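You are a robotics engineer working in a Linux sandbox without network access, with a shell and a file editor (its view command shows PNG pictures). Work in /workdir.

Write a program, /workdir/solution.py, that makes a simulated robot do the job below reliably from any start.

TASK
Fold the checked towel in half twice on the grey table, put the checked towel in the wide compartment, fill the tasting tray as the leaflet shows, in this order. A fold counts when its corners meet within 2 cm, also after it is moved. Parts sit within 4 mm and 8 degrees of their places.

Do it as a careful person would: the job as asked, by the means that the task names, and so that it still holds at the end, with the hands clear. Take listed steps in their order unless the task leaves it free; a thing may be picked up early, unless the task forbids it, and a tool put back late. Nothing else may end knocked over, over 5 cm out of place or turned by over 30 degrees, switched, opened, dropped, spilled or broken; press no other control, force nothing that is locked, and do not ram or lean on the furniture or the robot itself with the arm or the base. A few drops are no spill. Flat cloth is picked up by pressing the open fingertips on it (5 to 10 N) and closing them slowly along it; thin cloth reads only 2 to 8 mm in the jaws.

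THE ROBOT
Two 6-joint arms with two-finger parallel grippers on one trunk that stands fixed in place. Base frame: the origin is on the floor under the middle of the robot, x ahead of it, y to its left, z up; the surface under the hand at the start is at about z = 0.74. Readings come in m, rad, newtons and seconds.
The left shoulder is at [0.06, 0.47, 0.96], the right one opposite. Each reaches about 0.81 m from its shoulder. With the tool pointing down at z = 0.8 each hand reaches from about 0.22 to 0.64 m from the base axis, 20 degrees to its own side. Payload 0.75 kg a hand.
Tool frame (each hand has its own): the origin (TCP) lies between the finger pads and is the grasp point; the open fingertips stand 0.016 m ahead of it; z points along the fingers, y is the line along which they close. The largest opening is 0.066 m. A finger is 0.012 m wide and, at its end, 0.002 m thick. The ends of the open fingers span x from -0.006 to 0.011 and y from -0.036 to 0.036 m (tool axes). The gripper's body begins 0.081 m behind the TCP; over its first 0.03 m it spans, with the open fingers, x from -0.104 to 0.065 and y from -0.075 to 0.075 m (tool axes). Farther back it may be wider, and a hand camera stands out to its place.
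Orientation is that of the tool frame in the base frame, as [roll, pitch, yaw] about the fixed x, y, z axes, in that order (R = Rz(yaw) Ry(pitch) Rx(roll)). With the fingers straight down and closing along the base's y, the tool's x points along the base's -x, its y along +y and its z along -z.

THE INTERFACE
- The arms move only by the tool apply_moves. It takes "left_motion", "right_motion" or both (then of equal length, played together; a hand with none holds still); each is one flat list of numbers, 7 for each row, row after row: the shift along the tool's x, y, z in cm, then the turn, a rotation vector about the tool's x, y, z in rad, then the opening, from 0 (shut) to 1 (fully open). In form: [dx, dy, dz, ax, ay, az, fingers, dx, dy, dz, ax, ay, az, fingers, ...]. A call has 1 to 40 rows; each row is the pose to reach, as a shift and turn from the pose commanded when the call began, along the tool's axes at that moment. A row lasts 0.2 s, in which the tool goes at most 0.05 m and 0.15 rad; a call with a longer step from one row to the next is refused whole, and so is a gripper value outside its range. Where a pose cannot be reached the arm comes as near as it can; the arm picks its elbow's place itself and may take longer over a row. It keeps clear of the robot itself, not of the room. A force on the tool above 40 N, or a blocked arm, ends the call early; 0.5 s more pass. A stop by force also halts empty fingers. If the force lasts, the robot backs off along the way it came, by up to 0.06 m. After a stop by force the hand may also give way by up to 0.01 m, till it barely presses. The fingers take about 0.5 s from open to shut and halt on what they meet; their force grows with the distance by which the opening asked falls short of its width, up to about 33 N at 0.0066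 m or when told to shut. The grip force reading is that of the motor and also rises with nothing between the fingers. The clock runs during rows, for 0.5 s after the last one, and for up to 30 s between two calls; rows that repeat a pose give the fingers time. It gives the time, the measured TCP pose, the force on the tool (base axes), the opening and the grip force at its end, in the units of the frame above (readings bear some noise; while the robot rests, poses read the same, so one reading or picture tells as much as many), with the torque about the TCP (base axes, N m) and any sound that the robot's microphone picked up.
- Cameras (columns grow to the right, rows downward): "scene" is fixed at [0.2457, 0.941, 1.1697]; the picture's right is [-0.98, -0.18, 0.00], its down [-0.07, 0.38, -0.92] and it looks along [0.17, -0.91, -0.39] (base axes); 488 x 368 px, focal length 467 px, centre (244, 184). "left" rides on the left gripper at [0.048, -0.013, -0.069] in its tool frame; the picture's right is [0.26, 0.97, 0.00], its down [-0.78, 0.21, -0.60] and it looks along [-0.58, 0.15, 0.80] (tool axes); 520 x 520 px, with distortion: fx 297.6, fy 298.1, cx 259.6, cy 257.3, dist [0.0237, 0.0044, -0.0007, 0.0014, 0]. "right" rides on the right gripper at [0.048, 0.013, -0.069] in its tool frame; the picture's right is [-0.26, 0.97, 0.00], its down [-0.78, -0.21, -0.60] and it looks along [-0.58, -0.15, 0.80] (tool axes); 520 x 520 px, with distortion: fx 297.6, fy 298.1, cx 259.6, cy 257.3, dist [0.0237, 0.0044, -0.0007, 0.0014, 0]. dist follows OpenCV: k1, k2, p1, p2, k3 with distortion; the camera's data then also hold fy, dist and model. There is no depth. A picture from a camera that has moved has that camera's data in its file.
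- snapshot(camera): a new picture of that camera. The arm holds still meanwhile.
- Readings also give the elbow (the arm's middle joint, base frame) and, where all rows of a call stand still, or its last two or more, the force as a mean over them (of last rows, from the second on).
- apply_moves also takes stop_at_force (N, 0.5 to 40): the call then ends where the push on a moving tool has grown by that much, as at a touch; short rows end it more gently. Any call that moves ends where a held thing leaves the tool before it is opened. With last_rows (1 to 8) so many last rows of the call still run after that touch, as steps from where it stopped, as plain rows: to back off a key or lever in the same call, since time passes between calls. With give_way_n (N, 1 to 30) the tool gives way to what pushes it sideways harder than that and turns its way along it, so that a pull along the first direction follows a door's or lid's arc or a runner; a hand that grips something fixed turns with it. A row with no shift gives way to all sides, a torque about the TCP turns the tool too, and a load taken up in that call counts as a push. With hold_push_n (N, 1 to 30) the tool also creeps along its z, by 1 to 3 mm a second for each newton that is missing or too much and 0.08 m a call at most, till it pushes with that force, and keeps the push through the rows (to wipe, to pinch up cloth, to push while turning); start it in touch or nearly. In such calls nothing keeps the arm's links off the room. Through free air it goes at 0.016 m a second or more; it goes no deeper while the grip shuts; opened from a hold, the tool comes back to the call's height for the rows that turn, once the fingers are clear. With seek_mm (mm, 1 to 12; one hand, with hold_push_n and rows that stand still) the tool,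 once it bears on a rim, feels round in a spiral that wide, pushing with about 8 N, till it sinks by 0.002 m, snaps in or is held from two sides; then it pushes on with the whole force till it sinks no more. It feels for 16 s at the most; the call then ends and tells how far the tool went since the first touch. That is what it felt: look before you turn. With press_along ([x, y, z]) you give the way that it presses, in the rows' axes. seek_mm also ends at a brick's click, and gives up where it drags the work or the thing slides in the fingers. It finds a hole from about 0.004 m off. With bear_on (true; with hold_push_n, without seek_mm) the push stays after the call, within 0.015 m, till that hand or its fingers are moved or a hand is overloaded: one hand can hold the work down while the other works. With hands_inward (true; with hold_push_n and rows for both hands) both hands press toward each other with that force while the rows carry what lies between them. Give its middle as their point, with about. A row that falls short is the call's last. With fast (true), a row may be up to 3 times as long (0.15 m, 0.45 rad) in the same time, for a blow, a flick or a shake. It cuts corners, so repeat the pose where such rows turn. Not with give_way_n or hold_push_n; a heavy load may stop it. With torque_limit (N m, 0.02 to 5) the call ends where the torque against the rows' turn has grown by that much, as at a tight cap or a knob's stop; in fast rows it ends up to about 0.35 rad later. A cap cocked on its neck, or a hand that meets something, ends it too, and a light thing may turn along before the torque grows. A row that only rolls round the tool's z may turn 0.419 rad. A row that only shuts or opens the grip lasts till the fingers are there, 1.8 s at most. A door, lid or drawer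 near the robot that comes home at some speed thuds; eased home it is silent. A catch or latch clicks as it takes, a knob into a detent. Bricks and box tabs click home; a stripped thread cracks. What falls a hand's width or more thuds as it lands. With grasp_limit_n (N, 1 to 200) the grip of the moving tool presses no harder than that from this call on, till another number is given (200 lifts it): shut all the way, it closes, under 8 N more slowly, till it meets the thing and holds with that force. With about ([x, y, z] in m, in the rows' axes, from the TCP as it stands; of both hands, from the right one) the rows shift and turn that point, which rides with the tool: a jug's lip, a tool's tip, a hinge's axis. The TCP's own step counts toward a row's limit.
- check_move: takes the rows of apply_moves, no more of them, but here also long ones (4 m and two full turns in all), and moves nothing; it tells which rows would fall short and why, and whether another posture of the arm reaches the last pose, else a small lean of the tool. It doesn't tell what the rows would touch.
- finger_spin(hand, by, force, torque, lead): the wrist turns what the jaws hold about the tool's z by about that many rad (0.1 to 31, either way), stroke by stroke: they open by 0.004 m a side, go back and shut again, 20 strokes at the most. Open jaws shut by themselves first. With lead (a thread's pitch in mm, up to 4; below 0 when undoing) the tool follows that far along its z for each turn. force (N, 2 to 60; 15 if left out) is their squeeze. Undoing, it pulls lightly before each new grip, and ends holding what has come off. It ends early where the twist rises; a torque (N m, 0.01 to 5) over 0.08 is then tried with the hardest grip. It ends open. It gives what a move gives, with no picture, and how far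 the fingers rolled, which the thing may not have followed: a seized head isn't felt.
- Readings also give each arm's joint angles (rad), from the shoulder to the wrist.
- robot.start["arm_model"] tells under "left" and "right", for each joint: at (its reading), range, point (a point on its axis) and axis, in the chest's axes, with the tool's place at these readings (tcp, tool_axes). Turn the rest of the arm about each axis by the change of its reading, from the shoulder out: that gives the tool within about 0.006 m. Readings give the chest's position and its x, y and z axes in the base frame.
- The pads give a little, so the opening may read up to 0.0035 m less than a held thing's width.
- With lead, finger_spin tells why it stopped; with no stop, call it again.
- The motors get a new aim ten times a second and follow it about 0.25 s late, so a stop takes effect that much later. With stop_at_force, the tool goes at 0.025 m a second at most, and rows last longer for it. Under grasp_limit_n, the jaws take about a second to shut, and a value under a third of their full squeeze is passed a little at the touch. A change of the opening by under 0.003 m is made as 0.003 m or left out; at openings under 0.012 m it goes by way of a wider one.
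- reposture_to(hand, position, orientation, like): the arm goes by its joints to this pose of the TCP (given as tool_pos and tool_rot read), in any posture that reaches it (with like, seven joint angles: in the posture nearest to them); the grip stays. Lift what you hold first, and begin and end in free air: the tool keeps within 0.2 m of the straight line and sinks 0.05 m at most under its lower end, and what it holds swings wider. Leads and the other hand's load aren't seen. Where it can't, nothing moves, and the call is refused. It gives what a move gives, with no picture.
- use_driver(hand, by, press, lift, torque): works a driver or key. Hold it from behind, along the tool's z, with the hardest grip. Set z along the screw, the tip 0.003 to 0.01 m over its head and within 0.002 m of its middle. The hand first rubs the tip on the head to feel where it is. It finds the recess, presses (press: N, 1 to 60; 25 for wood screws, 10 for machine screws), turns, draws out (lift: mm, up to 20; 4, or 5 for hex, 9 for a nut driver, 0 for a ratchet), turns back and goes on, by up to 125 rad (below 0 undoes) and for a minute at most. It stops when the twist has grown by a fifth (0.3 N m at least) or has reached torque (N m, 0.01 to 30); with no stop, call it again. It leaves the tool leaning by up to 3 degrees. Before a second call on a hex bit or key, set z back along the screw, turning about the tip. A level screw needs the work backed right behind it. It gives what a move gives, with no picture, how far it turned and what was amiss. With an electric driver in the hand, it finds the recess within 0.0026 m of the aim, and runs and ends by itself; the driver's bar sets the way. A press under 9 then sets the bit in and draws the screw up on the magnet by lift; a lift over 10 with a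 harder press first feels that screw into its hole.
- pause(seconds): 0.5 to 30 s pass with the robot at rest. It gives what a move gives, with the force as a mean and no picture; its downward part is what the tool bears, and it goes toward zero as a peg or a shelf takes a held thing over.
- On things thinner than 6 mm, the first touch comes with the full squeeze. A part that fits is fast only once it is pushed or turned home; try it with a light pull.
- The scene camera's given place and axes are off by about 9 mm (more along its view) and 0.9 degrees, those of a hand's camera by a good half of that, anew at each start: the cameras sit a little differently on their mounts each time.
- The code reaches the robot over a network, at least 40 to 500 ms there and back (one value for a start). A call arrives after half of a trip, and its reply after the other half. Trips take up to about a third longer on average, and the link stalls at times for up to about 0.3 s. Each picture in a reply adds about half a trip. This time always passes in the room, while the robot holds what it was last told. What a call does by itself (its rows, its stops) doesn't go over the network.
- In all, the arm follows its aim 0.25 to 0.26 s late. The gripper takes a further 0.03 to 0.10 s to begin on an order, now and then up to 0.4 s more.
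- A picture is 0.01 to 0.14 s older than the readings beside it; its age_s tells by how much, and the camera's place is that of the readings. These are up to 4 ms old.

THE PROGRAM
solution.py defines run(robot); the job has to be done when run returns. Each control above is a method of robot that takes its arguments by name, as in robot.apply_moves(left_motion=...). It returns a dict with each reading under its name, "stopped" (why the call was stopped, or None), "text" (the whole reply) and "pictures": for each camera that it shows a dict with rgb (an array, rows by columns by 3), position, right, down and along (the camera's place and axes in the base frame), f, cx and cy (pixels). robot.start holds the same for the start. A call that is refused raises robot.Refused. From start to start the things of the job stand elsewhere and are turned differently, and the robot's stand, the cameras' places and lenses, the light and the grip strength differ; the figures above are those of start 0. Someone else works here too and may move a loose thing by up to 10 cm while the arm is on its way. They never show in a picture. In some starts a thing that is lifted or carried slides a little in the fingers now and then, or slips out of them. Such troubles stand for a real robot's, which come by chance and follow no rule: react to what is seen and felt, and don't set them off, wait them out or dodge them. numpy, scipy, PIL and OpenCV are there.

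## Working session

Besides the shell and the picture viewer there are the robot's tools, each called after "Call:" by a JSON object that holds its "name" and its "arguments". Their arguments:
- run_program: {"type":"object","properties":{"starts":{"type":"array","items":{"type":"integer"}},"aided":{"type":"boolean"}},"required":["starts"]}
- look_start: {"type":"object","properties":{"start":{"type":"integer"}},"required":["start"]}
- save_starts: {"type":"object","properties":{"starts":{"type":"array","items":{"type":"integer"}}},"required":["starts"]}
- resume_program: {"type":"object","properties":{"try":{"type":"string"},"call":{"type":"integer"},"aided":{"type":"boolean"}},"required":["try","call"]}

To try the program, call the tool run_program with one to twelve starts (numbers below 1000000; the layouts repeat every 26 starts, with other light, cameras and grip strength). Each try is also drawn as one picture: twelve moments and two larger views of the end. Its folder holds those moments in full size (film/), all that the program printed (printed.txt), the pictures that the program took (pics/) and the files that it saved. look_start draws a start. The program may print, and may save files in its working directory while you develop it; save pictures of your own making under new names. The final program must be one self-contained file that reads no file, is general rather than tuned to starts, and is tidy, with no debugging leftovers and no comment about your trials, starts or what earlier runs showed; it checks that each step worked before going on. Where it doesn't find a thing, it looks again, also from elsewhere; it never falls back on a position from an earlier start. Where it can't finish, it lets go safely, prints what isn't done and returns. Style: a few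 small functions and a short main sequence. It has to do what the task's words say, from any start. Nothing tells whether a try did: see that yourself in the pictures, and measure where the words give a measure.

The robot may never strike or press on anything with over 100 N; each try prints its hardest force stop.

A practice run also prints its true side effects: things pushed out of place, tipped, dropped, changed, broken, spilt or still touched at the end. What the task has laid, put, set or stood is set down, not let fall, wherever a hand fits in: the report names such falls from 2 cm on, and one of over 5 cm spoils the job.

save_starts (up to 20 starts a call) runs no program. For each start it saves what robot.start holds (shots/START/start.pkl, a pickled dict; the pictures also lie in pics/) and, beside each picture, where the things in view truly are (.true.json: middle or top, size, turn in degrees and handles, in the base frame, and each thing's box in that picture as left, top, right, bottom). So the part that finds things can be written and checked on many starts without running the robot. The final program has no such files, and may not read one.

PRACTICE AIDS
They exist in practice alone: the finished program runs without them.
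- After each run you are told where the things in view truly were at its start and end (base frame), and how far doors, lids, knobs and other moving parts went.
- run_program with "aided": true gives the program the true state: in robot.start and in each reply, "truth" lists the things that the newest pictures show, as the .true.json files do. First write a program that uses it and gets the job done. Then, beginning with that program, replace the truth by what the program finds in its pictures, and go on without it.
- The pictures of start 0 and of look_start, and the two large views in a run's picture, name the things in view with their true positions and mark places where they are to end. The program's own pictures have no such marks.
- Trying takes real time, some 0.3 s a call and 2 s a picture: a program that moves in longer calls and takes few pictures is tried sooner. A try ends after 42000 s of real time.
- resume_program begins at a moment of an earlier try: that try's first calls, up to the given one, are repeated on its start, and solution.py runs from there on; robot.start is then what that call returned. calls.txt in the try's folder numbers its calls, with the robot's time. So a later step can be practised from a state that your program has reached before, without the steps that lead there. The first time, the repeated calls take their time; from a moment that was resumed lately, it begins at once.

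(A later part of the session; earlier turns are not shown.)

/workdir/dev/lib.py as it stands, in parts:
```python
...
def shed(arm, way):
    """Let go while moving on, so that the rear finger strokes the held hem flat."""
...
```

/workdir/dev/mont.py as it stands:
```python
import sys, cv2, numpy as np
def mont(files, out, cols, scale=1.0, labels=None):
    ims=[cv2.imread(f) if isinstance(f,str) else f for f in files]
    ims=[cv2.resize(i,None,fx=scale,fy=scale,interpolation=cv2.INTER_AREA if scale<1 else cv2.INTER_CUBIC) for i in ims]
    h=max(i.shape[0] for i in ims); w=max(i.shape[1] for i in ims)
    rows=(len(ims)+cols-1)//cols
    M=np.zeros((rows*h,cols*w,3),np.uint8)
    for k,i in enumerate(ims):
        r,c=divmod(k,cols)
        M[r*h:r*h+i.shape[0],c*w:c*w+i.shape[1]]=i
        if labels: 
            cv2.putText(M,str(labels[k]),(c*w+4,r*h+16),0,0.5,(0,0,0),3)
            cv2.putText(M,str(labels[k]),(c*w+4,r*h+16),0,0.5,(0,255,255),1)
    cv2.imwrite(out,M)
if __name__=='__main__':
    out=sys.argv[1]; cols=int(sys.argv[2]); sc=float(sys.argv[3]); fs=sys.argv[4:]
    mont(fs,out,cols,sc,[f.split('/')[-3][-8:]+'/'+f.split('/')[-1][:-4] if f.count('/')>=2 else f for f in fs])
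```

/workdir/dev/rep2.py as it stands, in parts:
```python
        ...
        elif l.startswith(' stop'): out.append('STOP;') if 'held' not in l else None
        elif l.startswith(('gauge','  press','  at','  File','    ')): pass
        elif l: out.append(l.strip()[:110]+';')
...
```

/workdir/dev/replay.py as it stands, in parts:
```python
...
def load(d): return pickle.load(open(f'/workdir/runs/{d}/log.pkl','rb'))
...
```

Call:
{"name": "run_program", "arguments": {"starts": [7,12,21,0,22,14,25,6,5,2,23,24], "aided": true}}

```text
start 7: the program ran to its end; ended at 138 s after 74 calls; force stops 0; side effects: none; picture: runs/027_start7/film.png
truly, at the start (base frame, m): checked towel middle [0.385, 0.02, 0.741], its own corners [[0.222, -0.181, 0.741], [0.523, -0.191, 0.741], [0.541, 0.211, 0.741], [0.24, 0.221, 0.742]], 100% lying open; grey table top [0.585, -0.05, 0.74], turned -90.0 degrees; wide compartment top [0.41, -0.396, 0.748], turned -90.0 degrees; honey pot middle [0.682, 0.295, 0.77], turned -131.0 degrees; honey dipper middle [0.577, 0.281, 0.803], turned -73.0 degrees; pot lid middle [0.525, 0.463, 0.753], turned 140.0 degrees; pale honey jar middle [0.265, 0.456, 0.765], turned -29.0 degrees; amber honey jar middle [0.281, 0.349, 0.765], turned -156.0 degrees; dark honey jar middle [0.52, 0.371, 0.765], turned 172.0 degrees; tasting tray middle [0.41, -0.355, 0.755], turned -90.0 degrees; tray leaflet middle [0.746, -0.07, 0.873], turned -106.0 degrees; folded teal t-shirt middle [0.44, 1.047, 0.771], turned -89.0 degrees; folded teal t-shirt middle [0.432, 1.05, 0.75], turned -91.0 degrees
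truly, at the end (base frame, m): checked towel middle [0.359, -0.044, 0.746], its own corners [[0.344, -0.135, 0.761], [0.418, -0.017, 0.748], [0.434, 0.055, 0.742], [0.427, 0.058, 0.741]], 28% lying open; grey table top [0.585, -0.05, 0.74], turned -90.0 degrees; wide compartment top [0.41, -0.396, 0.748], turned -90.0 degrees; honey pot middle [0.682, 0.295, 0.77], turned -131.0 degrees; honey dipper middle [0.577, 0.281, 0.803], turned -73.0 degrees; pot lid middle [0.525, 0.463, 0.753], turned 140.0 degrees; pale honey jar middle [0.265, 0.456, 0.765], turned -29.0 degrees; amber honey jar middle [0.281, 0.349, 0.765], turned -156.0 degrees; dark honey jar middle [0.52, 0.371, 0.765], turned 172.0 degrees; dipper stand middle [0.577, 0.281, 0.755], turned -73.0 degrees; tasting tray middle [0.41, -0.355, 0.755], turned -90.0 degrees; tray leaflet middle [0.746, -0.07, 0.873], turned -106.0 degrees

start 12: the program ran to its end; ended at 111 s after 64 calls; force stops 0; side effects: none; picture: runs/027_start12/film.png
truly, at the start (base frame, m): checked towel middle [0.43, 0.017, 0.741], its own corners [[0.268, -0.185, 0.741], [0.569, -0.193, 0.741], [0.585, 0.209, 0.741], [0.284, 0.217, 0.742]], 100% lying open; grey table top [0.585, -0.05, 0.74], turned -90.0 degrees; wide compartment top [0.41, -0.396, 0.748], turned -90.0 degrees; honey pot middle [0.705, 0.286, 0.77], turned -153.0 degrees; honey dipper middle [0.655, 0.168, 0.803], turned -121.0 degrees; pot lid middle [0.473, 0.356, 0.753], turned 59.0 degrees; pale honey jar middle [0.351, 0.438, 0.765], turned 7.0 degrees; amber honey jar middle [0.562, 0.395, 0.765], turned -128.0 degrees; dark honey jar middle [0.337, 0.318, 0.765], turned -52.0 degrees; tasting tray middle [0.41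, -0.355, 0.755], turned -90.0 degrees; dipper stand middle [0.655, 0.168, 0.755], turned -121.0 degrees
truly, at the end (base frame, m): checked towel middle [0.351, -0.056, 0.746], its own corners [[0.414, 0.005, 0.747], [0.431, 0.033, 0.744], [0.432, 0.03, 0.742], [0.431, 0.023, 0.741]], 27% lying open; grey table top [0.585, -0.05, 0.74], turned -90.0 degrees; wide compartment top [0.41, -0.396, 0.748], turned -90.0 degrees; honey pot middle [0.705, 0.286, 0.77], turned -153.0 degrees; honey dipper middle [0.655, 0.168, 0.803], turned -121.0 degrees; pot lid middle [0.473, 0.356, 0.753], turned 59.0 degrees; pale honey jar middle [0.351, 0.438, 0.765], turned 7.0 degrees; amber honey jar middle [0.562, 0.395, 0.765], turned -128.0 degrees; dark honey jar middle [0.337, 0.318, 0.765], turned -52.0 degrees; tasting tray middle [0.41, -0.355, 0.755], turned -90.0 degrees; dipper stand middle [0.655, 0.168, 0.755], turned -121.0 degrees

start 21: the program ran to its end; ended at 200 s after 97 calls; force stops 0; side effects: none; picture: runs/027_start21/film.png
truly, at the start (base frame, m): checked towel middle [0.488, 0.016, 0.741], its own corners [[0.332, -0.191, 0.741], [0.634, -0.19, 0.741], [0.637, 0.213, 0.741], [0.336, 0.212, 0.742]], 100% lying open; grey table top [0.635, -0.05, 0.74], turned -90.0 degrees; wide compartment top [0.46, -0.396, 0.748], turned -90.0 degrees; honey pot middle [0.498, 0.334, 0.77], turned -106.0 degrees; honey dipper middle [0.666, 0.155, 0.803], turned -90.0 degrees; pot lid middle [0.505, 0.437, 0.753], turned -142.0 degrees; pale honey jar middle [0.311, 0.408, 0.765], turned -96.0 degrees; amber honey jar middle [0.394, 0.298, 0.765], turned 17.0 degrees; dark honey jar middle [0.414, 0.485, 0.765], turned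 -13.0 degrees; tasting tray middle [0.46, -0.355, 0.755], turned -90.0 degrees; dipper stand middle [0.666, 0.155, 0.755], turned -90.0 degrees
truly, at the end (base frame, m): checked towel middle [0.456, -0.436, 0.759], its own corners [[0.368, -0.366, 0.754], [0.368, -0.361, 0.751], [0.363, -0.368, 0.75], [0.37, -0.365, 0.749]], 23% lying open; grey table top [0.635, -0.05, 0.74], turned -90.0 degrees; wide compartment top [0.46, -0.396, 0.748], turned -90.0 degrees; honey pot middle [0.498, 0.334, 0.77], turned -106.0 degrees; honey dipper middle [0.666, 0.155, 0.803], turned -90.0 degrees; pot lid middle [0.505, 0.437, 0.753], turned -142.0 degrees; pale honey jar middle [0.311, 0.408, 0.765], turned -96.0 degrees; amber honey jar middle [0.394, 0.298, 0.765], turned 17.0 degrees; dark honey jar middle [0.414, 0.485, 0.765], turned -13.0 degrees; tasting tray middle [0.46, -0.355, 0.755], turned -90.0 degrees; dipper stand middle [0.666, 0.155, 0.755], turned -90.0 degrees

start 0: the program ran to its end; ended at 156 s after 95 calls; force stops 0; side effects: none; picture: runs/027_start0/film.png
truly, at the start (base frame, m): checked towel middle [0.386, 0.019, 0.741], its own corners [[0.231, -0.188, 0.741], [0.532, -0.186, 0.741], [0.535, 0.216, 0.741], [0.233, 0.214, 0.742]], 100% lying open; grey table top [0.585, -0.05, 0.74], turned -90.0 degrees; wide compartment top [0.41, -0.396, 0.748], turned -90.0 degrees; honey pot middle [0.7, 0.238, 0.77], turned 88.0 degrees; honey dipper middle [0.509, 0.302, 0.803], turned -83.0 degrees; pot lid middle [0.434, 0.385, 0.753], turned 16.0 degrees; pale honey jar middle [0.325, 0.314, 0.765], turned 99.0 degrees; amber honey jar middle [0.415, 0.292, 0.765], turned 18.0 degrees; dark honey jar middle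 [0.494, 0.485, 0.765], turned 90.0 degrees; tasting tray middle [0.41, -0.355, 0.755], turned -90.0 degrees; dipper stand middle [0.509, 0.302, 0.755], turned -83.0 degrees
truly, at the end (base frame, m): checked towel middle [0.408, -0.425, 0.754], its own corners [[0.313, -0.356, 0.754], [0.308, -0.35, 0.752], [0.309, -0.357, 0.75], [0.316, -0.363, 0.749]], 26% lying open; grey table top [0.585, -0.05, 0.74], turned -90.0 degrees; wide compartment top [0.41, -0.396, 0.748], turned -90.0 degrees; honey pot middle [0.7, 0.238, 0.77], turned 88.0 degrees; honey dipper middle [0.509, 0.302, 0.803], turned -83.0 degrees; pot lid middle [0.434, 0.385, 0.753], turned 16.0 degrees; pale honey jar middle [0.325, 0.314, 0.765], turned 99.0 degrees; amber honey jar middle [0.415, 0.292, 0.765], turned 18.0 degrees; dark honey jar middle [0.494, 0.485, 0.765], turned 90.0 degrees; tasting tray middle [0.41, -0.355, 0.755], turned -90.0 degrees; dipper stand middle [0.509, 0.302, 0.755], turned -83.0 degrees; tray leaflet middle [0.773, -0.062, 0.873], turned -103.0 degrees

start 22: the program ran to its end; ended at 177 s after 97 calls; force stops 0; side effects: none; picture: runs/027_start22/film.png
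truly, at the start (base frame, m): checked towel middle [0.449, 0.027, 0.741], its own corners [[0.291, -0.178, 0.741], [0.593, -0.18, 0.741], [0.6, 0.222, 0.741], [0.299, 0.224, 0.742]], 100% lying open; grey table top [0.585, -0.05, 0.74], turned -90.0 degrees; wide compartment top [0.41, -0.396, 0.748], turned -90.0 degrees; honey pot middle [0.571, 0.44, 0.77], turned -158.0 degrees; honey dipper middle [0.546, 0.279, 0.803], turned -129.0 degrees; pot lid middle [0.343, 0.496, 0.753], turned -29.0 degrees; pale honey jar middle [0.446, 0.304, 0.765], turned 145.0 degrees; amber honey jar middle [0.28, 0.29, 0.765], turned -104.0 degrees; dark honey jar middle [0.463, 0.44, 0.765], turned 158.0 degrees; dipper stand middle [0.546, 0.279, 0.755], turned -129.0 degrees; tasting tray middle [0.41, -0.355, 0.755], turned -90.0 degrees; tray leaflet middle [0.743, -0.077, 0.873], turned -85.0 degrees
truly, at the end (base frame, m): checked towel middle [0.408, -0.411, 0.754], its own corners [[0.311, -0.344, 0.753], [0.309, -0.341, 0.751], [0.312, -0.34, 0.75], [0.322, -0.333, 0.749]], 26% lying open; grey table top [0.585, -0.05, 0.74], turned -90.0 degrees; wide compartment top [0.41, -0.396, 0.748], turned -90.0 degrees; pot lid middle [0.343, 0.496, 0.753], turned -29.0 degrees; pale honey jar middle [0.446, 0.304, 0.765], turned 145.0 degrees; amber honey jar middle [0.28, 0.29, 0.765], turned -104.0 degrees; dark honey jar middle [0.463, 0.44, 0.765], turned 158.0 degrees; tasting tray middle [0.41, -0.355, 0.755], turned -90.0 degrees; tray leaflet middle [0.743, -0.077, 0.873], turned -85.0 degrees

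start 14: the program ran to its end; ended at 178 s after 96 calls; force stops 0; side effects: none; picture: runs/027_start14/film.png
truly, at the start (base frame, m): checked towel middle [0.47, 0.031, 0.741], its own corners [[0.312, -0.174, 0.741], [0.613, -0.177, 0.741], [0.622, 0.226, 0.741], [0.32, 0.229, 0.742]], 100% lying open; grey table top [0.635, -0.05, 0.74], turned -90.0 degrees; wide compartment top [0.46, -0.396, 0.748], turned -90.0 degrees; honey pot middle [0.54, 0.411, 0.77], turned -63.0 degrees; honey dipper middle [0.665, 0.266, 0.803], turned -111.0 degrees; pot lid middle [0.509, 0.293, 0.753], turned -160.0 degrees; pale honey jar middle [0.422, 0.379, 0.765], turned 94.0 degrees; amber honey jar middle [0.396, 0.294, 0.765], turned 83.0 degrees; dark honey jar middle [0.737, 0.388, 0.765], turned -138.0 degrees; tasting tray middle [0.46, -0.355, 0.755], turned -90.0 degrees; folded teal t-shirt middle [0.49, 1.047, 0.771], turned -89.0 degrees; folded teal t-shirt middle [0.481, 1.05, 0.75], turned -91.0 degrees; tray leaflet middle [0.744, -0.178, 0.873], turned -88.0 degrees
truly, at the end (base frame, m): checked towel middle [0.456, -0.425, 0.756], its own corners [[0.367, -0.351, 0.754], [0.363, -0.349, 0.751], [0.36, -0.356, 0.75], [0.37, -0.354, 0.749]], 24% lying open; grey table top [0.635, -0.05, 0.74], turned -90.0 degrees; wide compartment top [0.46, -0.396, 0.748], turned -90.0 degrees; honey pot middle [0.54, 0.411, 0.77], turned -63.0 degrees; pot lid middle [0.509, 0.293, 0.753], turned -160.0 degrees; pale honey jar middle [0.422, 0.379, 0.765], turned 94.0 degrees; amber honey jar middle [0.396, 0.294, 0.765], turned 83.0 degrees; dark honey jar middle [0.737, 0.388, 0.765], turned -138.0 degrees; tasting tray middle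 [0.46, -0.355, 0.755], turned -90.0 degrees; tray leaflet middle [0.744, -0.178, 0.873], turned -88.0 degrees

start 25: the program ran to its end; ended at 144 s after 67 calls; force stops 0; side effects: none; picture: runs/027_start25/film.png
truly, at the start (base frame, m): checked towel middle [0.487, 0.017, 0.741], its own corners [[0.325, -0.185, 0.741], [0.627, -0.193, 0.741], [0.642, 0.21, 0.741], [0.341, 0.217, 0.742]], 100% lying open; grey table top [0.685, -0.05, 0.74], turned -90.0 degrees; wide compartment top [0.51, -0.396, 0.748], turned -90.0 degrees; honey pot middle [0.547, 0.467, 0.77], turned -123.0 degrees; honey dipper middle [0.704, 0.311, 0.803], turned -97.0 degrees; pot lid middle [0.408, 0.492, 0.753], turned -160.0 degrees; pale honey jar middle [0.397, 0.319, 0.765], turned 118.0 degrees; amber honey jar middle [0.72, 0.419, 0.765], turned -68.0 degrees; dark honey jar middle [0.603, 0.321, 0.765], turned 67.0 degrees; tasting tray middle [0.51, -0.355, 0.755], turned -90.0 degrees
truly, at the end (base frame, m): checked towel middle [0.443, 0.03, 0.746], its own corners [[0.511, 0.078, 0.751], [0.529, 0.122, 0.743], [0.526, 0.113, 0.742], [0.524, 0.107, 0.741]], 26% lying open; grey table top [0.685, -0.05, 0.74], turned -90.0 degrees; wide compartment top [0.51, -0.396, 0.748], turned -90.0 degrees; honey pot middle [0.547, 0.467, 0.77], turned -123.0 degrees; honey dipper middle [0.704, 0.311, 0.803], turned -97.0 degrees; pot lid middle [0.408, 0.492, 0.753], turned -160.0 degrees; pale honey jar middle [0.397, 0.319, 0.765], turned 118.0 degrees; amber honey jar middle [0.72, 0.419, 0.765], turned -68.0 degrees; dark honey jar middle [0.603, 0.321, 0.765], turned 67.0 degrees; tasting tray middle [0.51, -0.355, 0.755], turned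 -90.0 degrees; tray leaflet middle [0.792, 0.024, 0.873], turned -89.0 degrees; dipper stand middle [0.704, 0.311, 0.755], turned -97.0 degrees

start 6: the program ran to its end; ended at 163 s after 98 calls; force stops 0; side effects: none; picture: runs/027_start6/film.png
truly, at the start (base frame, m): checked towel middle [0.556, 0.013, 0.741], its own corners [[0.4, -0.194, 0.741], [0.701, -0.193, 0.741], [0.706, 0.209, 0.741], [0.404, 0.209, 0.742]], 100% lying open; grey table top [0.685, -0.05, 0.74], turned -90.0 degrees; wide compartment top [0.51, -0.396, 0.748], turned -90.0 degrees; honey pot middle [0.712, 0.362, 0.77], turned -171.0 degrees; honey dipper middle [0.719, 0.259, 0.803], turned -101.0 degrees; pot lid middle [0.537, 0.307, 0.753], turned -68.0 degrees; pale honey jar middle [0.455, 0.451, 0.765], turned -21.0 degrees; amber honey jar middle [0.452, 0.299, 0.765], turned -83.0 degrees; dark honey jar middle [0.384, 0.385, 0.765], turned -101.0 degrees; tasting tray middle [0.51, -0.355, 0.755], turned -90.0 degrees
truly, at the end (base frame, m): checked towel middle [0.497, -0.42, 0.755], its own corners [[0.424, -0.344, 0.76], [0.425, -0.337, 0.752], [0.406, -0.333, 0.751], [0.414, -0.328, 0.749]], 26% lying open; grey table top [0.685, -0.05, 0.74], turned -90.0 degrees; wide compartment top [0.51, -0.396, 0.748], turned -90.0 degrees; honey pot middle [0.712, 0.362, 0.77], turned -171.0 degrees; honey dipper middle [0.719, 0.259, 0.803], turned -101.0 degrees; pot lid middle [0.537, 0.307, 0.753], turned -68.0 degrees; pale honey jar middle [0.455, 0.451, 0.765], turned -21.0 degrees; amber honey jar middle [0.452, 0.299, 0.765], turned -83.0 degrees; dark honey jar middle [0.384, 0.385, 0.765], turned -101.0 degrees; tasting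 tray middle [0.51, -0.355, 0.755], turned -90.0 degrees; dipper stand middle [0.719, 0.259, 0.755], turned -101.0 degrees; tray leaflet middle [0.866, -0.03, 0.873], turned -73.0 degrees

start 5: the program ran to its end; ended at 160 s after 97 calls; force stops 0; side effects: none; picture: runs/027_start5/film.png
truly, at the start (base frame, m): checked towel middle [0.514, -0.023, 0.741], its own corners [[0.365, -0.235, 0.741], [0.666, -0.224, 0.741], [0.657, 0.178, 0.741], [0.356, 0.168, 0.742]], 100% lying open; grey table top [0.635, -0.1, 0.74], turned -90.0 degrees; wide compartment top [0.46, -0.446, 0.748], turned -90.0 degrees; honey pot middle [0.649, 0.358, 0.77], turned 107.0 degrees; honey dipper middle [0.721, 0.198, 0.803], turned -127.0 degrees; pot lid middle [0.458, 0.286, 0.753], turned 85.0 degrees; pale honey jar middle [0.402, 0.378, 0.765], turned -133.0 degrees; amber honey jar middle [0.536, 0.369, 0.765], turned -144.0 degrees; dark honey jar middle [0.325, 0.239, 0.765], turned 150.0 degrees; tasting tray middle [0.46, -0.405, 0.755], turned -90.0 degrees
truly, at the end (base frame, m): checked towel middle [0.467, -0.475, 0.757], its own corners [[0.373, -0.409, 0.753], [0.375, -0.398, 0.75], [0.382, -0.401, 0.75], [0.393, -0.394, 0.749]], 24% lying open; grey table top [0.635, -0.1, 0.74], turned -90.0 degrees; wide compartment top [0.46, -0.446, 0.748], turned -90.0 degrees; honey pot middle [0.649, 0.358, 0.77], turned 107.0 degrees; pot lid middle [0.458, 0.286, 0.753], turned 85.0 degrees; pale honey jar middle [0.402, 0.378, 0.765], turned -133.0 degrees; amber honey jar middle [0.536, 0.369, 0.765], turned -144.0 degrees; dark honey jar middle [0.325, 0.239, 0.765], turned 150.0 degrees; tasting tray middle [0.46, -0.405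, 0.755], turned -90.0 degrees; tray leaflet middle [0.802, -0.264, 0.873], turned -85.0 degrees

start 2: the program ran to its end; ended at 123 s after 64 calls; force stops 0; side effects: none; picture: runs/027_start2/film.png
truly, at the start (base frame, m): checked towel middle [0.42, 0.031, 0.741], its own corners [[0.262, -0.174, 0.741], [0.563, -0.177, 0.741], [0.572, 0.226, 0.741], [0.27, 0.229, 0.742]], 100% lying open; grey table top [0.585, -0.05, 0.74], turned -90.0 degrees; wide compartment top [0.41, -0.396, 0.748], turned -90.0 degrees; honey pot middle [0.365, 0.304, 0.77], turned -171.0 degrees; honey dipper middle [0.666, 0.231, 0.803], turned -117.0 degrees; pot lid middle [0.309, 0.447, 0.753], turned 61.0 degrees; pale honey jar middle [0.483, 0.307, 0.765], turned 149.0 degrees; amber honey jar middle [0.667, 0.34, 0.765], turned 56.0 degrees; dark honey jar middle [0.457, 0.492, 0.765], turned 52.0 degrees; tasting tray middle [0.41, -0.355, 0.755], turned -90.0 degrees; folded teal t-shirt middle [0.44, 1.047, 0.771], turned -89.0 degrees; folded teal t-shirt middle [0.432, 1.05, 0.75], turned -91.0 degrees
truly, at the end (base frame, m): checked towel middle [0.359, -0.051, 0.744], its own corners [[0.46, -0.007, 0.741], [0.438, 0.03, 0.744], [0.437, 0.034, 0.742], [0.435, 0.03, 0.741]], 28% lying open; grey table top [0.585, -0.05, 0.74], turned -90.0 degrees; wide compartment top [0.41, -0.396, 0.748], turned -90.0 degrees; honey pot middle [0.365, 0.304, 0.77], turned -171.0 degrees; honey dipper middle [0.666, 0.231, 0.803], turned -117.0 degrees; pot lid middle [0.309, 0.447, 0.753], turned 61.0 degrees; pale honey jar middle [0.483, 0.307, 0.765], turned 149.0 degrees; amber honey jar middle [0.667, 0.34, 0.765], turned 56.0 degrees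; dark honey jar middle [0.457, 0.492, 0.765], turned 52.0 degrees; tasting tray middle [0.41, -0.355, 0.755], turned -90.0 degrees; dipper stand middle [0.666, 0.231, 0.755], turned -117.0 degrees

start 23: the program ran to its end; ended at 143 s after 96 calls; force stops 1, the hardest at 53 N; side effects: none; picture: runs/027_start23/film.png
truly, at the start (base frame, m): checked towel middle [0.453, 0.015, 0.741], its own corners [[0.293, -0.189, 0.741], [0.595, -0.194, 0.741], [0.606, 0.209, 0.741], [0.305, 0.214, 0.742]], 100% lying open; grey table top [0.585, -0.05, 0.74], turned -90.0 degrees; wide compartment top [0.41, -0.396, 0.748], turned -90.0 degrees; honey pot middle [0.395, 0.306, 0.77], turned 70.0 degrees; honey dipper middle [0.638, 0.308, 0.803], turned -99.0 degrees; pot lid middle [0.519, 0.385, 0.753], turned -43.0 degrees; pale honey jar middle [0.682, 0.172, 0.765], turned 170.0 degrees; amber honey jar middle [0.512, 0.279, 0.765], turned -84.0 degrees; dark honey jar middle [0.285, 0.299, 0.765], turned 34.0 degrees; tasting tray middle [0.41, -0.355, 0.755], turned -90.0 degrees; dipper stand middle [0.638, 0.308, 0.755], turned -99.0 degrees
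truly, at the end (base frame, m): checked towel middle [0.407, -0.417, 0.754], its own corners [[0.302, -0.367, 0.753], [0.305, -0.353, 0.751], [0.31, -0.352, 0.75], [0.32, -0.342, 0.749]], 25% lying open; grey table top [0.585, -0.05, 0.74], turned -90.0 degrees; wide compartment top [0.41, -0.396, 0.748], turned -90.0 degrees; honey pot middle [0.395, 0.306, 0.77], turned 70.0 degrees; honey dipper middle [0.638, 0.308, 0.803], turned -99.0 degrees; pale honey jar middle [0.682, 0.172, 0.765], turned 170.0 degrees; dark honey jar middle [0.285, 0.299, 0.765], turned 34.0 degrees; tasting tray middle [0.41, -0.355, 0.755], turned -90.0 degrees; dipper stand middle [0.638, 0.308, 0.755], turned -99.0 degrees

start 24: the program ran to its end; ended at 170 s after 97 calls; force stops 0; side effects: none; picture: runs/027_start24/film.png
truly, at the start (base frame, m): checked towel middle [0.396, 0.024, 0.741], its own corners [[0.238, -0.181, 0.741], [0.539, -0.183, 0.741], [0.548, 0.219, 0.741], [0.246, 0.222, 0.742]], 100% lying open; grey table top [0.585, -0.05, 0.74], turned -90.0 degrees; wide compartment top [0.41, -0.396, 0.748], turned -90.0 degrees; honey pot middle [0.68, 0.361, 0.77], turned -61.0 degrees; honey dipper middle [0.702, 0.2, 0.803], turned -73.0 degrees; pot lid middle [0.307, 0.46, 0.753], turned -124.0 degrees; pale honey jar middle [0.297, 0.354, 0.765], turned -21.0 degrees; amber honey jar middle [0.386, 0.298, 0.765], turned 126.0 degrees; dark honey jar middle [0.513, 0.387, 0.765], turned 8.0 degrees; tasting tray middle [0.41, -0.355, 0.755], turned -90.0 degrees; dipper stand middle [0.702, 0.2, 0.755], turned -73.0 degrees
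truly, at the end (base frame, m): checked towel middle [0.407, -0.422, 0.757], its own corners [[0.313, -0.362, 0.757], [0.313, -0.357, 0.753], [0.299, -0.356, 0.75], [0.309, -0.354, 0.749]], 24% lying open; grey table top [0.585, -0.05, 0.74], turned -90.0 degrees; wide compartment top [0.41, -0.396, 0.748], turned -90.0 degrees; honey pot middle [0.68, 0.361, 0.77], turned -61.0 degrees; honey dipper middle [0.702, 0.2, 0.803], turned -73.0 degrees; pot lid middle [0.307, 0.46, 0.753], turned -124.0 degrees; pale honey jar middle [0.297, 0.354, 0.765], turned -21.0 degrees; amber honey jar middle [0.386, 0.298, 0.765], turned 126.0 degrees; dark honey jar middle [0.513, 0.387, 0.765], turned 8.0 degrees; tasting tray middle [0.41, -0.355, 0.755], turned -90.0 degrees; dipper stand middle [0.702, 0.2, 0.755], turned -73.0 degrees; tray leaflet middle [0.778, -0.165, 0.873], turned -101.0 degrees
```

```bash
cd /workdir/dev; sed -i "s/elif l.startswith(('gauge',/elif l.startswith(('gauge','   brush',/" rep2.py; python3 rep2.py 027 7 12 21 0 22 14 25 6 5 2 23 24 | sed 's/see [02] ([^;]*; //g'
```

```text
7 {'spine': (0.045,0.003,0.95,15,0.003)}; w[0.0021,0.0021]; fold1 R 9,7 L 3,6; w[0.0024]; AGAIN 38 the fingers missed a layer of the towel; w[0.0021]; AGAIN 49 the fingers missed a layer of the towel; see 1 (11-1j) -1 0.64; w[0.0039]; top c2 433,30; hang[85.7,31.5] -3.0000000000000004 0.5; th_arms(robot)); <run_path>.Failed: the folded towel is not where it was laid;
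12 {'spine': (0.036,0.003,0.85,15,0)}; w[0.0018,0.0021]; fold1 R 10,7 L 0,9; w[0.0037]; top c2 423,17; see 2 1j -5 1.39; hang[80.5,31.0] -2.0 0.6; 
   shed [28] c0 -19,-20 c1 -1,1 c3 -1,-9 @422,21 dz6; Traceback (most recent call last):; <run_path>.Failed: the folded towel is not where it was laid;
21 {'spine': (0.052,0.0035,1,15,0.003)}; w[0.0021,0.0022]; fold1 R 7,5 L 4,5; w[0.0065]; top c2 471,13; hang[85.3,30.5] -1.0 1.6; 
   shed [11] c0 -1,-9 c1 7,-7 c3 -4,-5 @471,17 dz5; 
   fold2 [11] c0 3,-7 c1 7,-6 c3 -4,-5 @469,25 dz4; w[0.0061]; 
   lift [12] c0 9,5 c1 6,8 c3 6,-4 @348,14 dz4; 
   end [9] c0 5,2 c1 5,7 c3 7,3 @363,-368 dz5; File "solution.py",line 1749,in run; <run_path>.Failed: the towel does not lie within the wide compartment;
0 {'spine': (0.045,0.003,0.95,15,0.003),'push': 1.5}; w[0.0018,0.0023]; fold1 R 9,6 L 6,6; w[0.0044]; top c2 410,10; see 2 2j 0 1.42; hang[85.3,32.5] -1.0 1.6; 
   shed [14] c0 -1,-8 c1 7,-2 c3 -7,-5 @410,11 dz5; 
   fold2 [15] c0 6,-8 c1 8,-1 c3 -6,-6 @410,18 dz5; w[0.0039]; 
   lift [17] c0 8,8 c1 0,9 c3 7,-6 @297,14 dz5; 
   end [16] c0 4,1 c1 -1,7 c3 7,-6 @309,-357 dz5;
22 {'spine': (0.036,0.003,0.85,15,0),'push': 1.5}; w[0.0019,0.002]; fold1 R 8,8 L 0,10; w[0.0043]; top c2 422,13; hang[87.3,30.5] -1.0 1.5; 
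   shed [11] c0 -2,-4 c1 7,-2 c3 -1,-10 @423,14 dz4; 
   fold2 [11] c0 3,-4 c1 7,-1 c3 -1,-9 @426,22 dz5; w[0.006]; 
   lift [12] c0 4,4 c1 0,8 c3 9,1 @299,3 dz5; 
   end [16] c0 -1,-4 c1 -3,-1 c3 10,7 @312,-340 dz4;
14 {'spine': (0.052,0.0035,1,15,0.003),'push': 1.5}; w[0.0022,0.0022]; fold1 R 8,6 L 4,6; w[0.0043]; top c2 473,13; hang[83.3,32.5] -1.0 1.7; 
   shed [15] c0 2,-8 c1 11,-5 c3 -4,-5 @473,17 dz5; 
   fold2 [16] c0 7,-10 c1 11,-6 c3 -5,-6 @475,24 dz5; w[0.0068]; 
   lift [18] c0 9,12 c1 4,13 c3 5,-5 @353,17 dz5; 
   end [10] c0 7,5 c1 3,7 c3 10,2 @360,-356 dz5;
25 {'spine': (0.045,0.003,0.95,15,0.003),'overlap': 0.044}; w[0.002,0.0041]; fold1 R 7,6 L 1,6; w[0.0043]; top c2 521,11; hang[89.1,26.8] -6.000000000000001 0.9; 
   shed [51] c0 -16,-37 c1 3,10 c3 -2,-6 @522,28 dz10; Traceback (most recent call last):; <run_path>.Failed: the folded towel is not where it was laid;
6 {'spine': (0.036,0.003,0.85,15,0),'overlap': 0.044,'push': 1.5}; w[0.0019,0.0035]; fold1 R 7,6 L 3,6; w[0.0062]; top c2 541,37; hang[100.9,54.0] -4.0 -0.1; 
   shed [32] c0 -4,-29 c1 6,-27 c3 -3,-5 @541,45 dz13; 
   fold2 [31] c0 1,-29 c1 6,-26 c3 -3,-5 @545,66 dz13; w[0.0085]; 
   lift [28] c0 26,-2 c1 25,3 c3 5,-3 @404,36 dz11; 
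   end [23] c0 18,-11 c1 19,-4 c3 8,5 @406,-333 dz11;
5 {'spine': (0.052,0.0035,1,15,0.003),'overlap': 0.044}; w[0.0022,0.0025]; fold1 R 9,6 L 2,8; w[0.0054]; top c2 477,-1; hang[85.3,30.5] -1.0 1.5; 
   shed [20] c0 0,12 c1 10,7 c3 -3,-7 @479,23 dz4; 
   fold2 [19] c0 1,11 c1 10,8 c3 -3,-6 @482,31 dz4; w[0.0032]; 
   lift [21] c0 -10,2 c1 -9,10 c3 6,-5 @360,-24 dz5; 
   end [25] c0 -9,-8 c1 -7,3 c3 11,7 @382,-401 dz4; File "solution.py",line 1749,in run; <run_path>.Failed: the towel does not lie within the wide compartment;
2 {'spine': (0.045,0.003,0.95,15,0.003),'high': 0.0045,'push': 1.5}; w[0.0019,0.0019]; fold1 R 12,9 L 2,5; w[0.0045]; top c2 430,16; hang[85.3,32.5] -1.0 1.0; 
   shed [29] c0 -10,-27 c1 1,-6 c3 -1,-5 @430,18 dz6; Traceback (most recent call last):; <run_path>.Failed: the folded towel is not where it was laid;
23 {'spine': (0.036,0.003,0.85,15,0),'high': 0.0045}; w[0.0021,0.0023]; fold1 R 7,7 L 1,11; w[0.0039]; top c2 426,3; hang[75.4,43.0] 5.0 1.4; 
   shed [16] c0 1,-8 c1 12,-3 c3 -3,-8 @426,3 dz6; 
   fold2 [16] c0 8,-9 c1 12,-3 c3 -4,-7 @434,16 dz5; w[0.0055]; 
   lift [17] c0 7,11 c1 1,14 c3 8,-2 @296,-3 dz4; 
   end [31] c0 -8,-15 c1 -5,-1 c3 10,10 @310,-352 dz4;
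24 {'spine': (0.052,0.0035,1,15,0.003),'high': 0.0045,'push': 1.5}; w[0.0022,0.0024]; fold1 R 8,8 L 2,6; w[0.007]; top c2 414,42; hang[89.3,62.5] -1.0 0.8; 
   shed [18] c0 -4,-14 c1 3,-18 c3 -2,-6 @414,43 dz6; 
   fold2 [18] c0 -1,-12 c1 3,-18 c3 -2,-6 @415,45 dz6; w[0.0078]; 
   lift [18] c0 15,2 c1 17,5 c3 7,-2 @290,17 dz7; 
   end [17] c0 14,-6 c1 14,-1 c3 10,2 @299,-356 dz8;
```

```bash
cd /workdir/dev; cat > lastpics.py <<'E'
"""lastpics.py RUN starts: top(l), shed(r), last two right pictures"""
import sys,cv2,pickle,numpy as np
from mont import mont
ims=[];names=[]
for s in sys.argv[2:]:
    log=pickle.load(open(f'/workdir/runs/{sys.argv[1]}_start{s}/log.pkl','rb')); last={}; got={}
    for e in log[1:]:
        if e[0]=='snapshot': last[e[1]['camera']]=e[2]['pictures'][e[1]['camera']]['rgb'][::-1,::-1,::-1]
        if e[0]=='keep': got.setdefault(e[1],dict(last))
    got['last']=last
    for tag,cam,(x,y,w) in(('top','left',(230,110,260)),('down','left',(260,260,260)),('shed','right',(60,130,380)),('last','right',(60,130,380))):
        i=got.get(tag,last)[cam][y:y+w,x:x+w]; ims.append(cv2.resize(i,(400,400))); names.append(f'{s} {tag}')
mont(ims,'m.png',4,.8,names)
E
python3 lastpics.py 027 12 2 25 6; grep -h "brush" /workdir/runs/027_start{12,2,25,21,0}/out.txt; grep -h "^down" /workdir/runs/027_start{12,2,25,6,21,0}/out.txt | sed 's/.*gaps//'
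```

```text
   brush 57 [-58.4, -79.2, 9.6] [-3.2, 5.5, 6.7]
   brush 58 [-59.2, 3.7, 9.3] [3.7, -11.6, 7.7]
   brush 57 [-60.1, -77.5, 7.7] [-1.0, 2.4, 6.1]
   brush 58 [-57.6, 4.3, 7.5] [4.5, -12.4, 6.0]
   brush 60 [-61.5, -78.1, 9.9] [-7.1, 7.6, 7.3]
   brush 61 [-61.5, 2.6, 9.4] [5.3, -8.0, 6.9]
   brush 59 [-59.1, -77.5, 8.2] [-6.1, 8.3, 7.1]
   brush 60 [-64.0, -5.3, 9.6] [4.6, -13.2, 7.6]
   brush 57 [-61.8, -78.6, 10.6] [-2.7, 3.1, 6.0]
   brush 58 [-60.3, 2.7, 11.3] [3.7, -12.6, 7.7]
 | [[399, -75, 764], [403, -78, 767], [424, 17, 742], [423, 9, 741]]
 | [[408, -67, 777], [414, -68, 782], [431, 17, 742], [429, 12, 741]]
 | [[493, -66, 752], [509, -73, 767], [521, 11, 742], [519, 6, 741]]
 | [[537, -8, 758], [542, 5, 767], [541, 38, 742], [538, 32, 741]]
 | [[464, -65, 751], [470, -64, 753], [470, 14, 743], [466, 9, 741]]
 | [[406, -66, 750], [414, -66, 754], [410, 10, 743], [403, 4, 741]]
```

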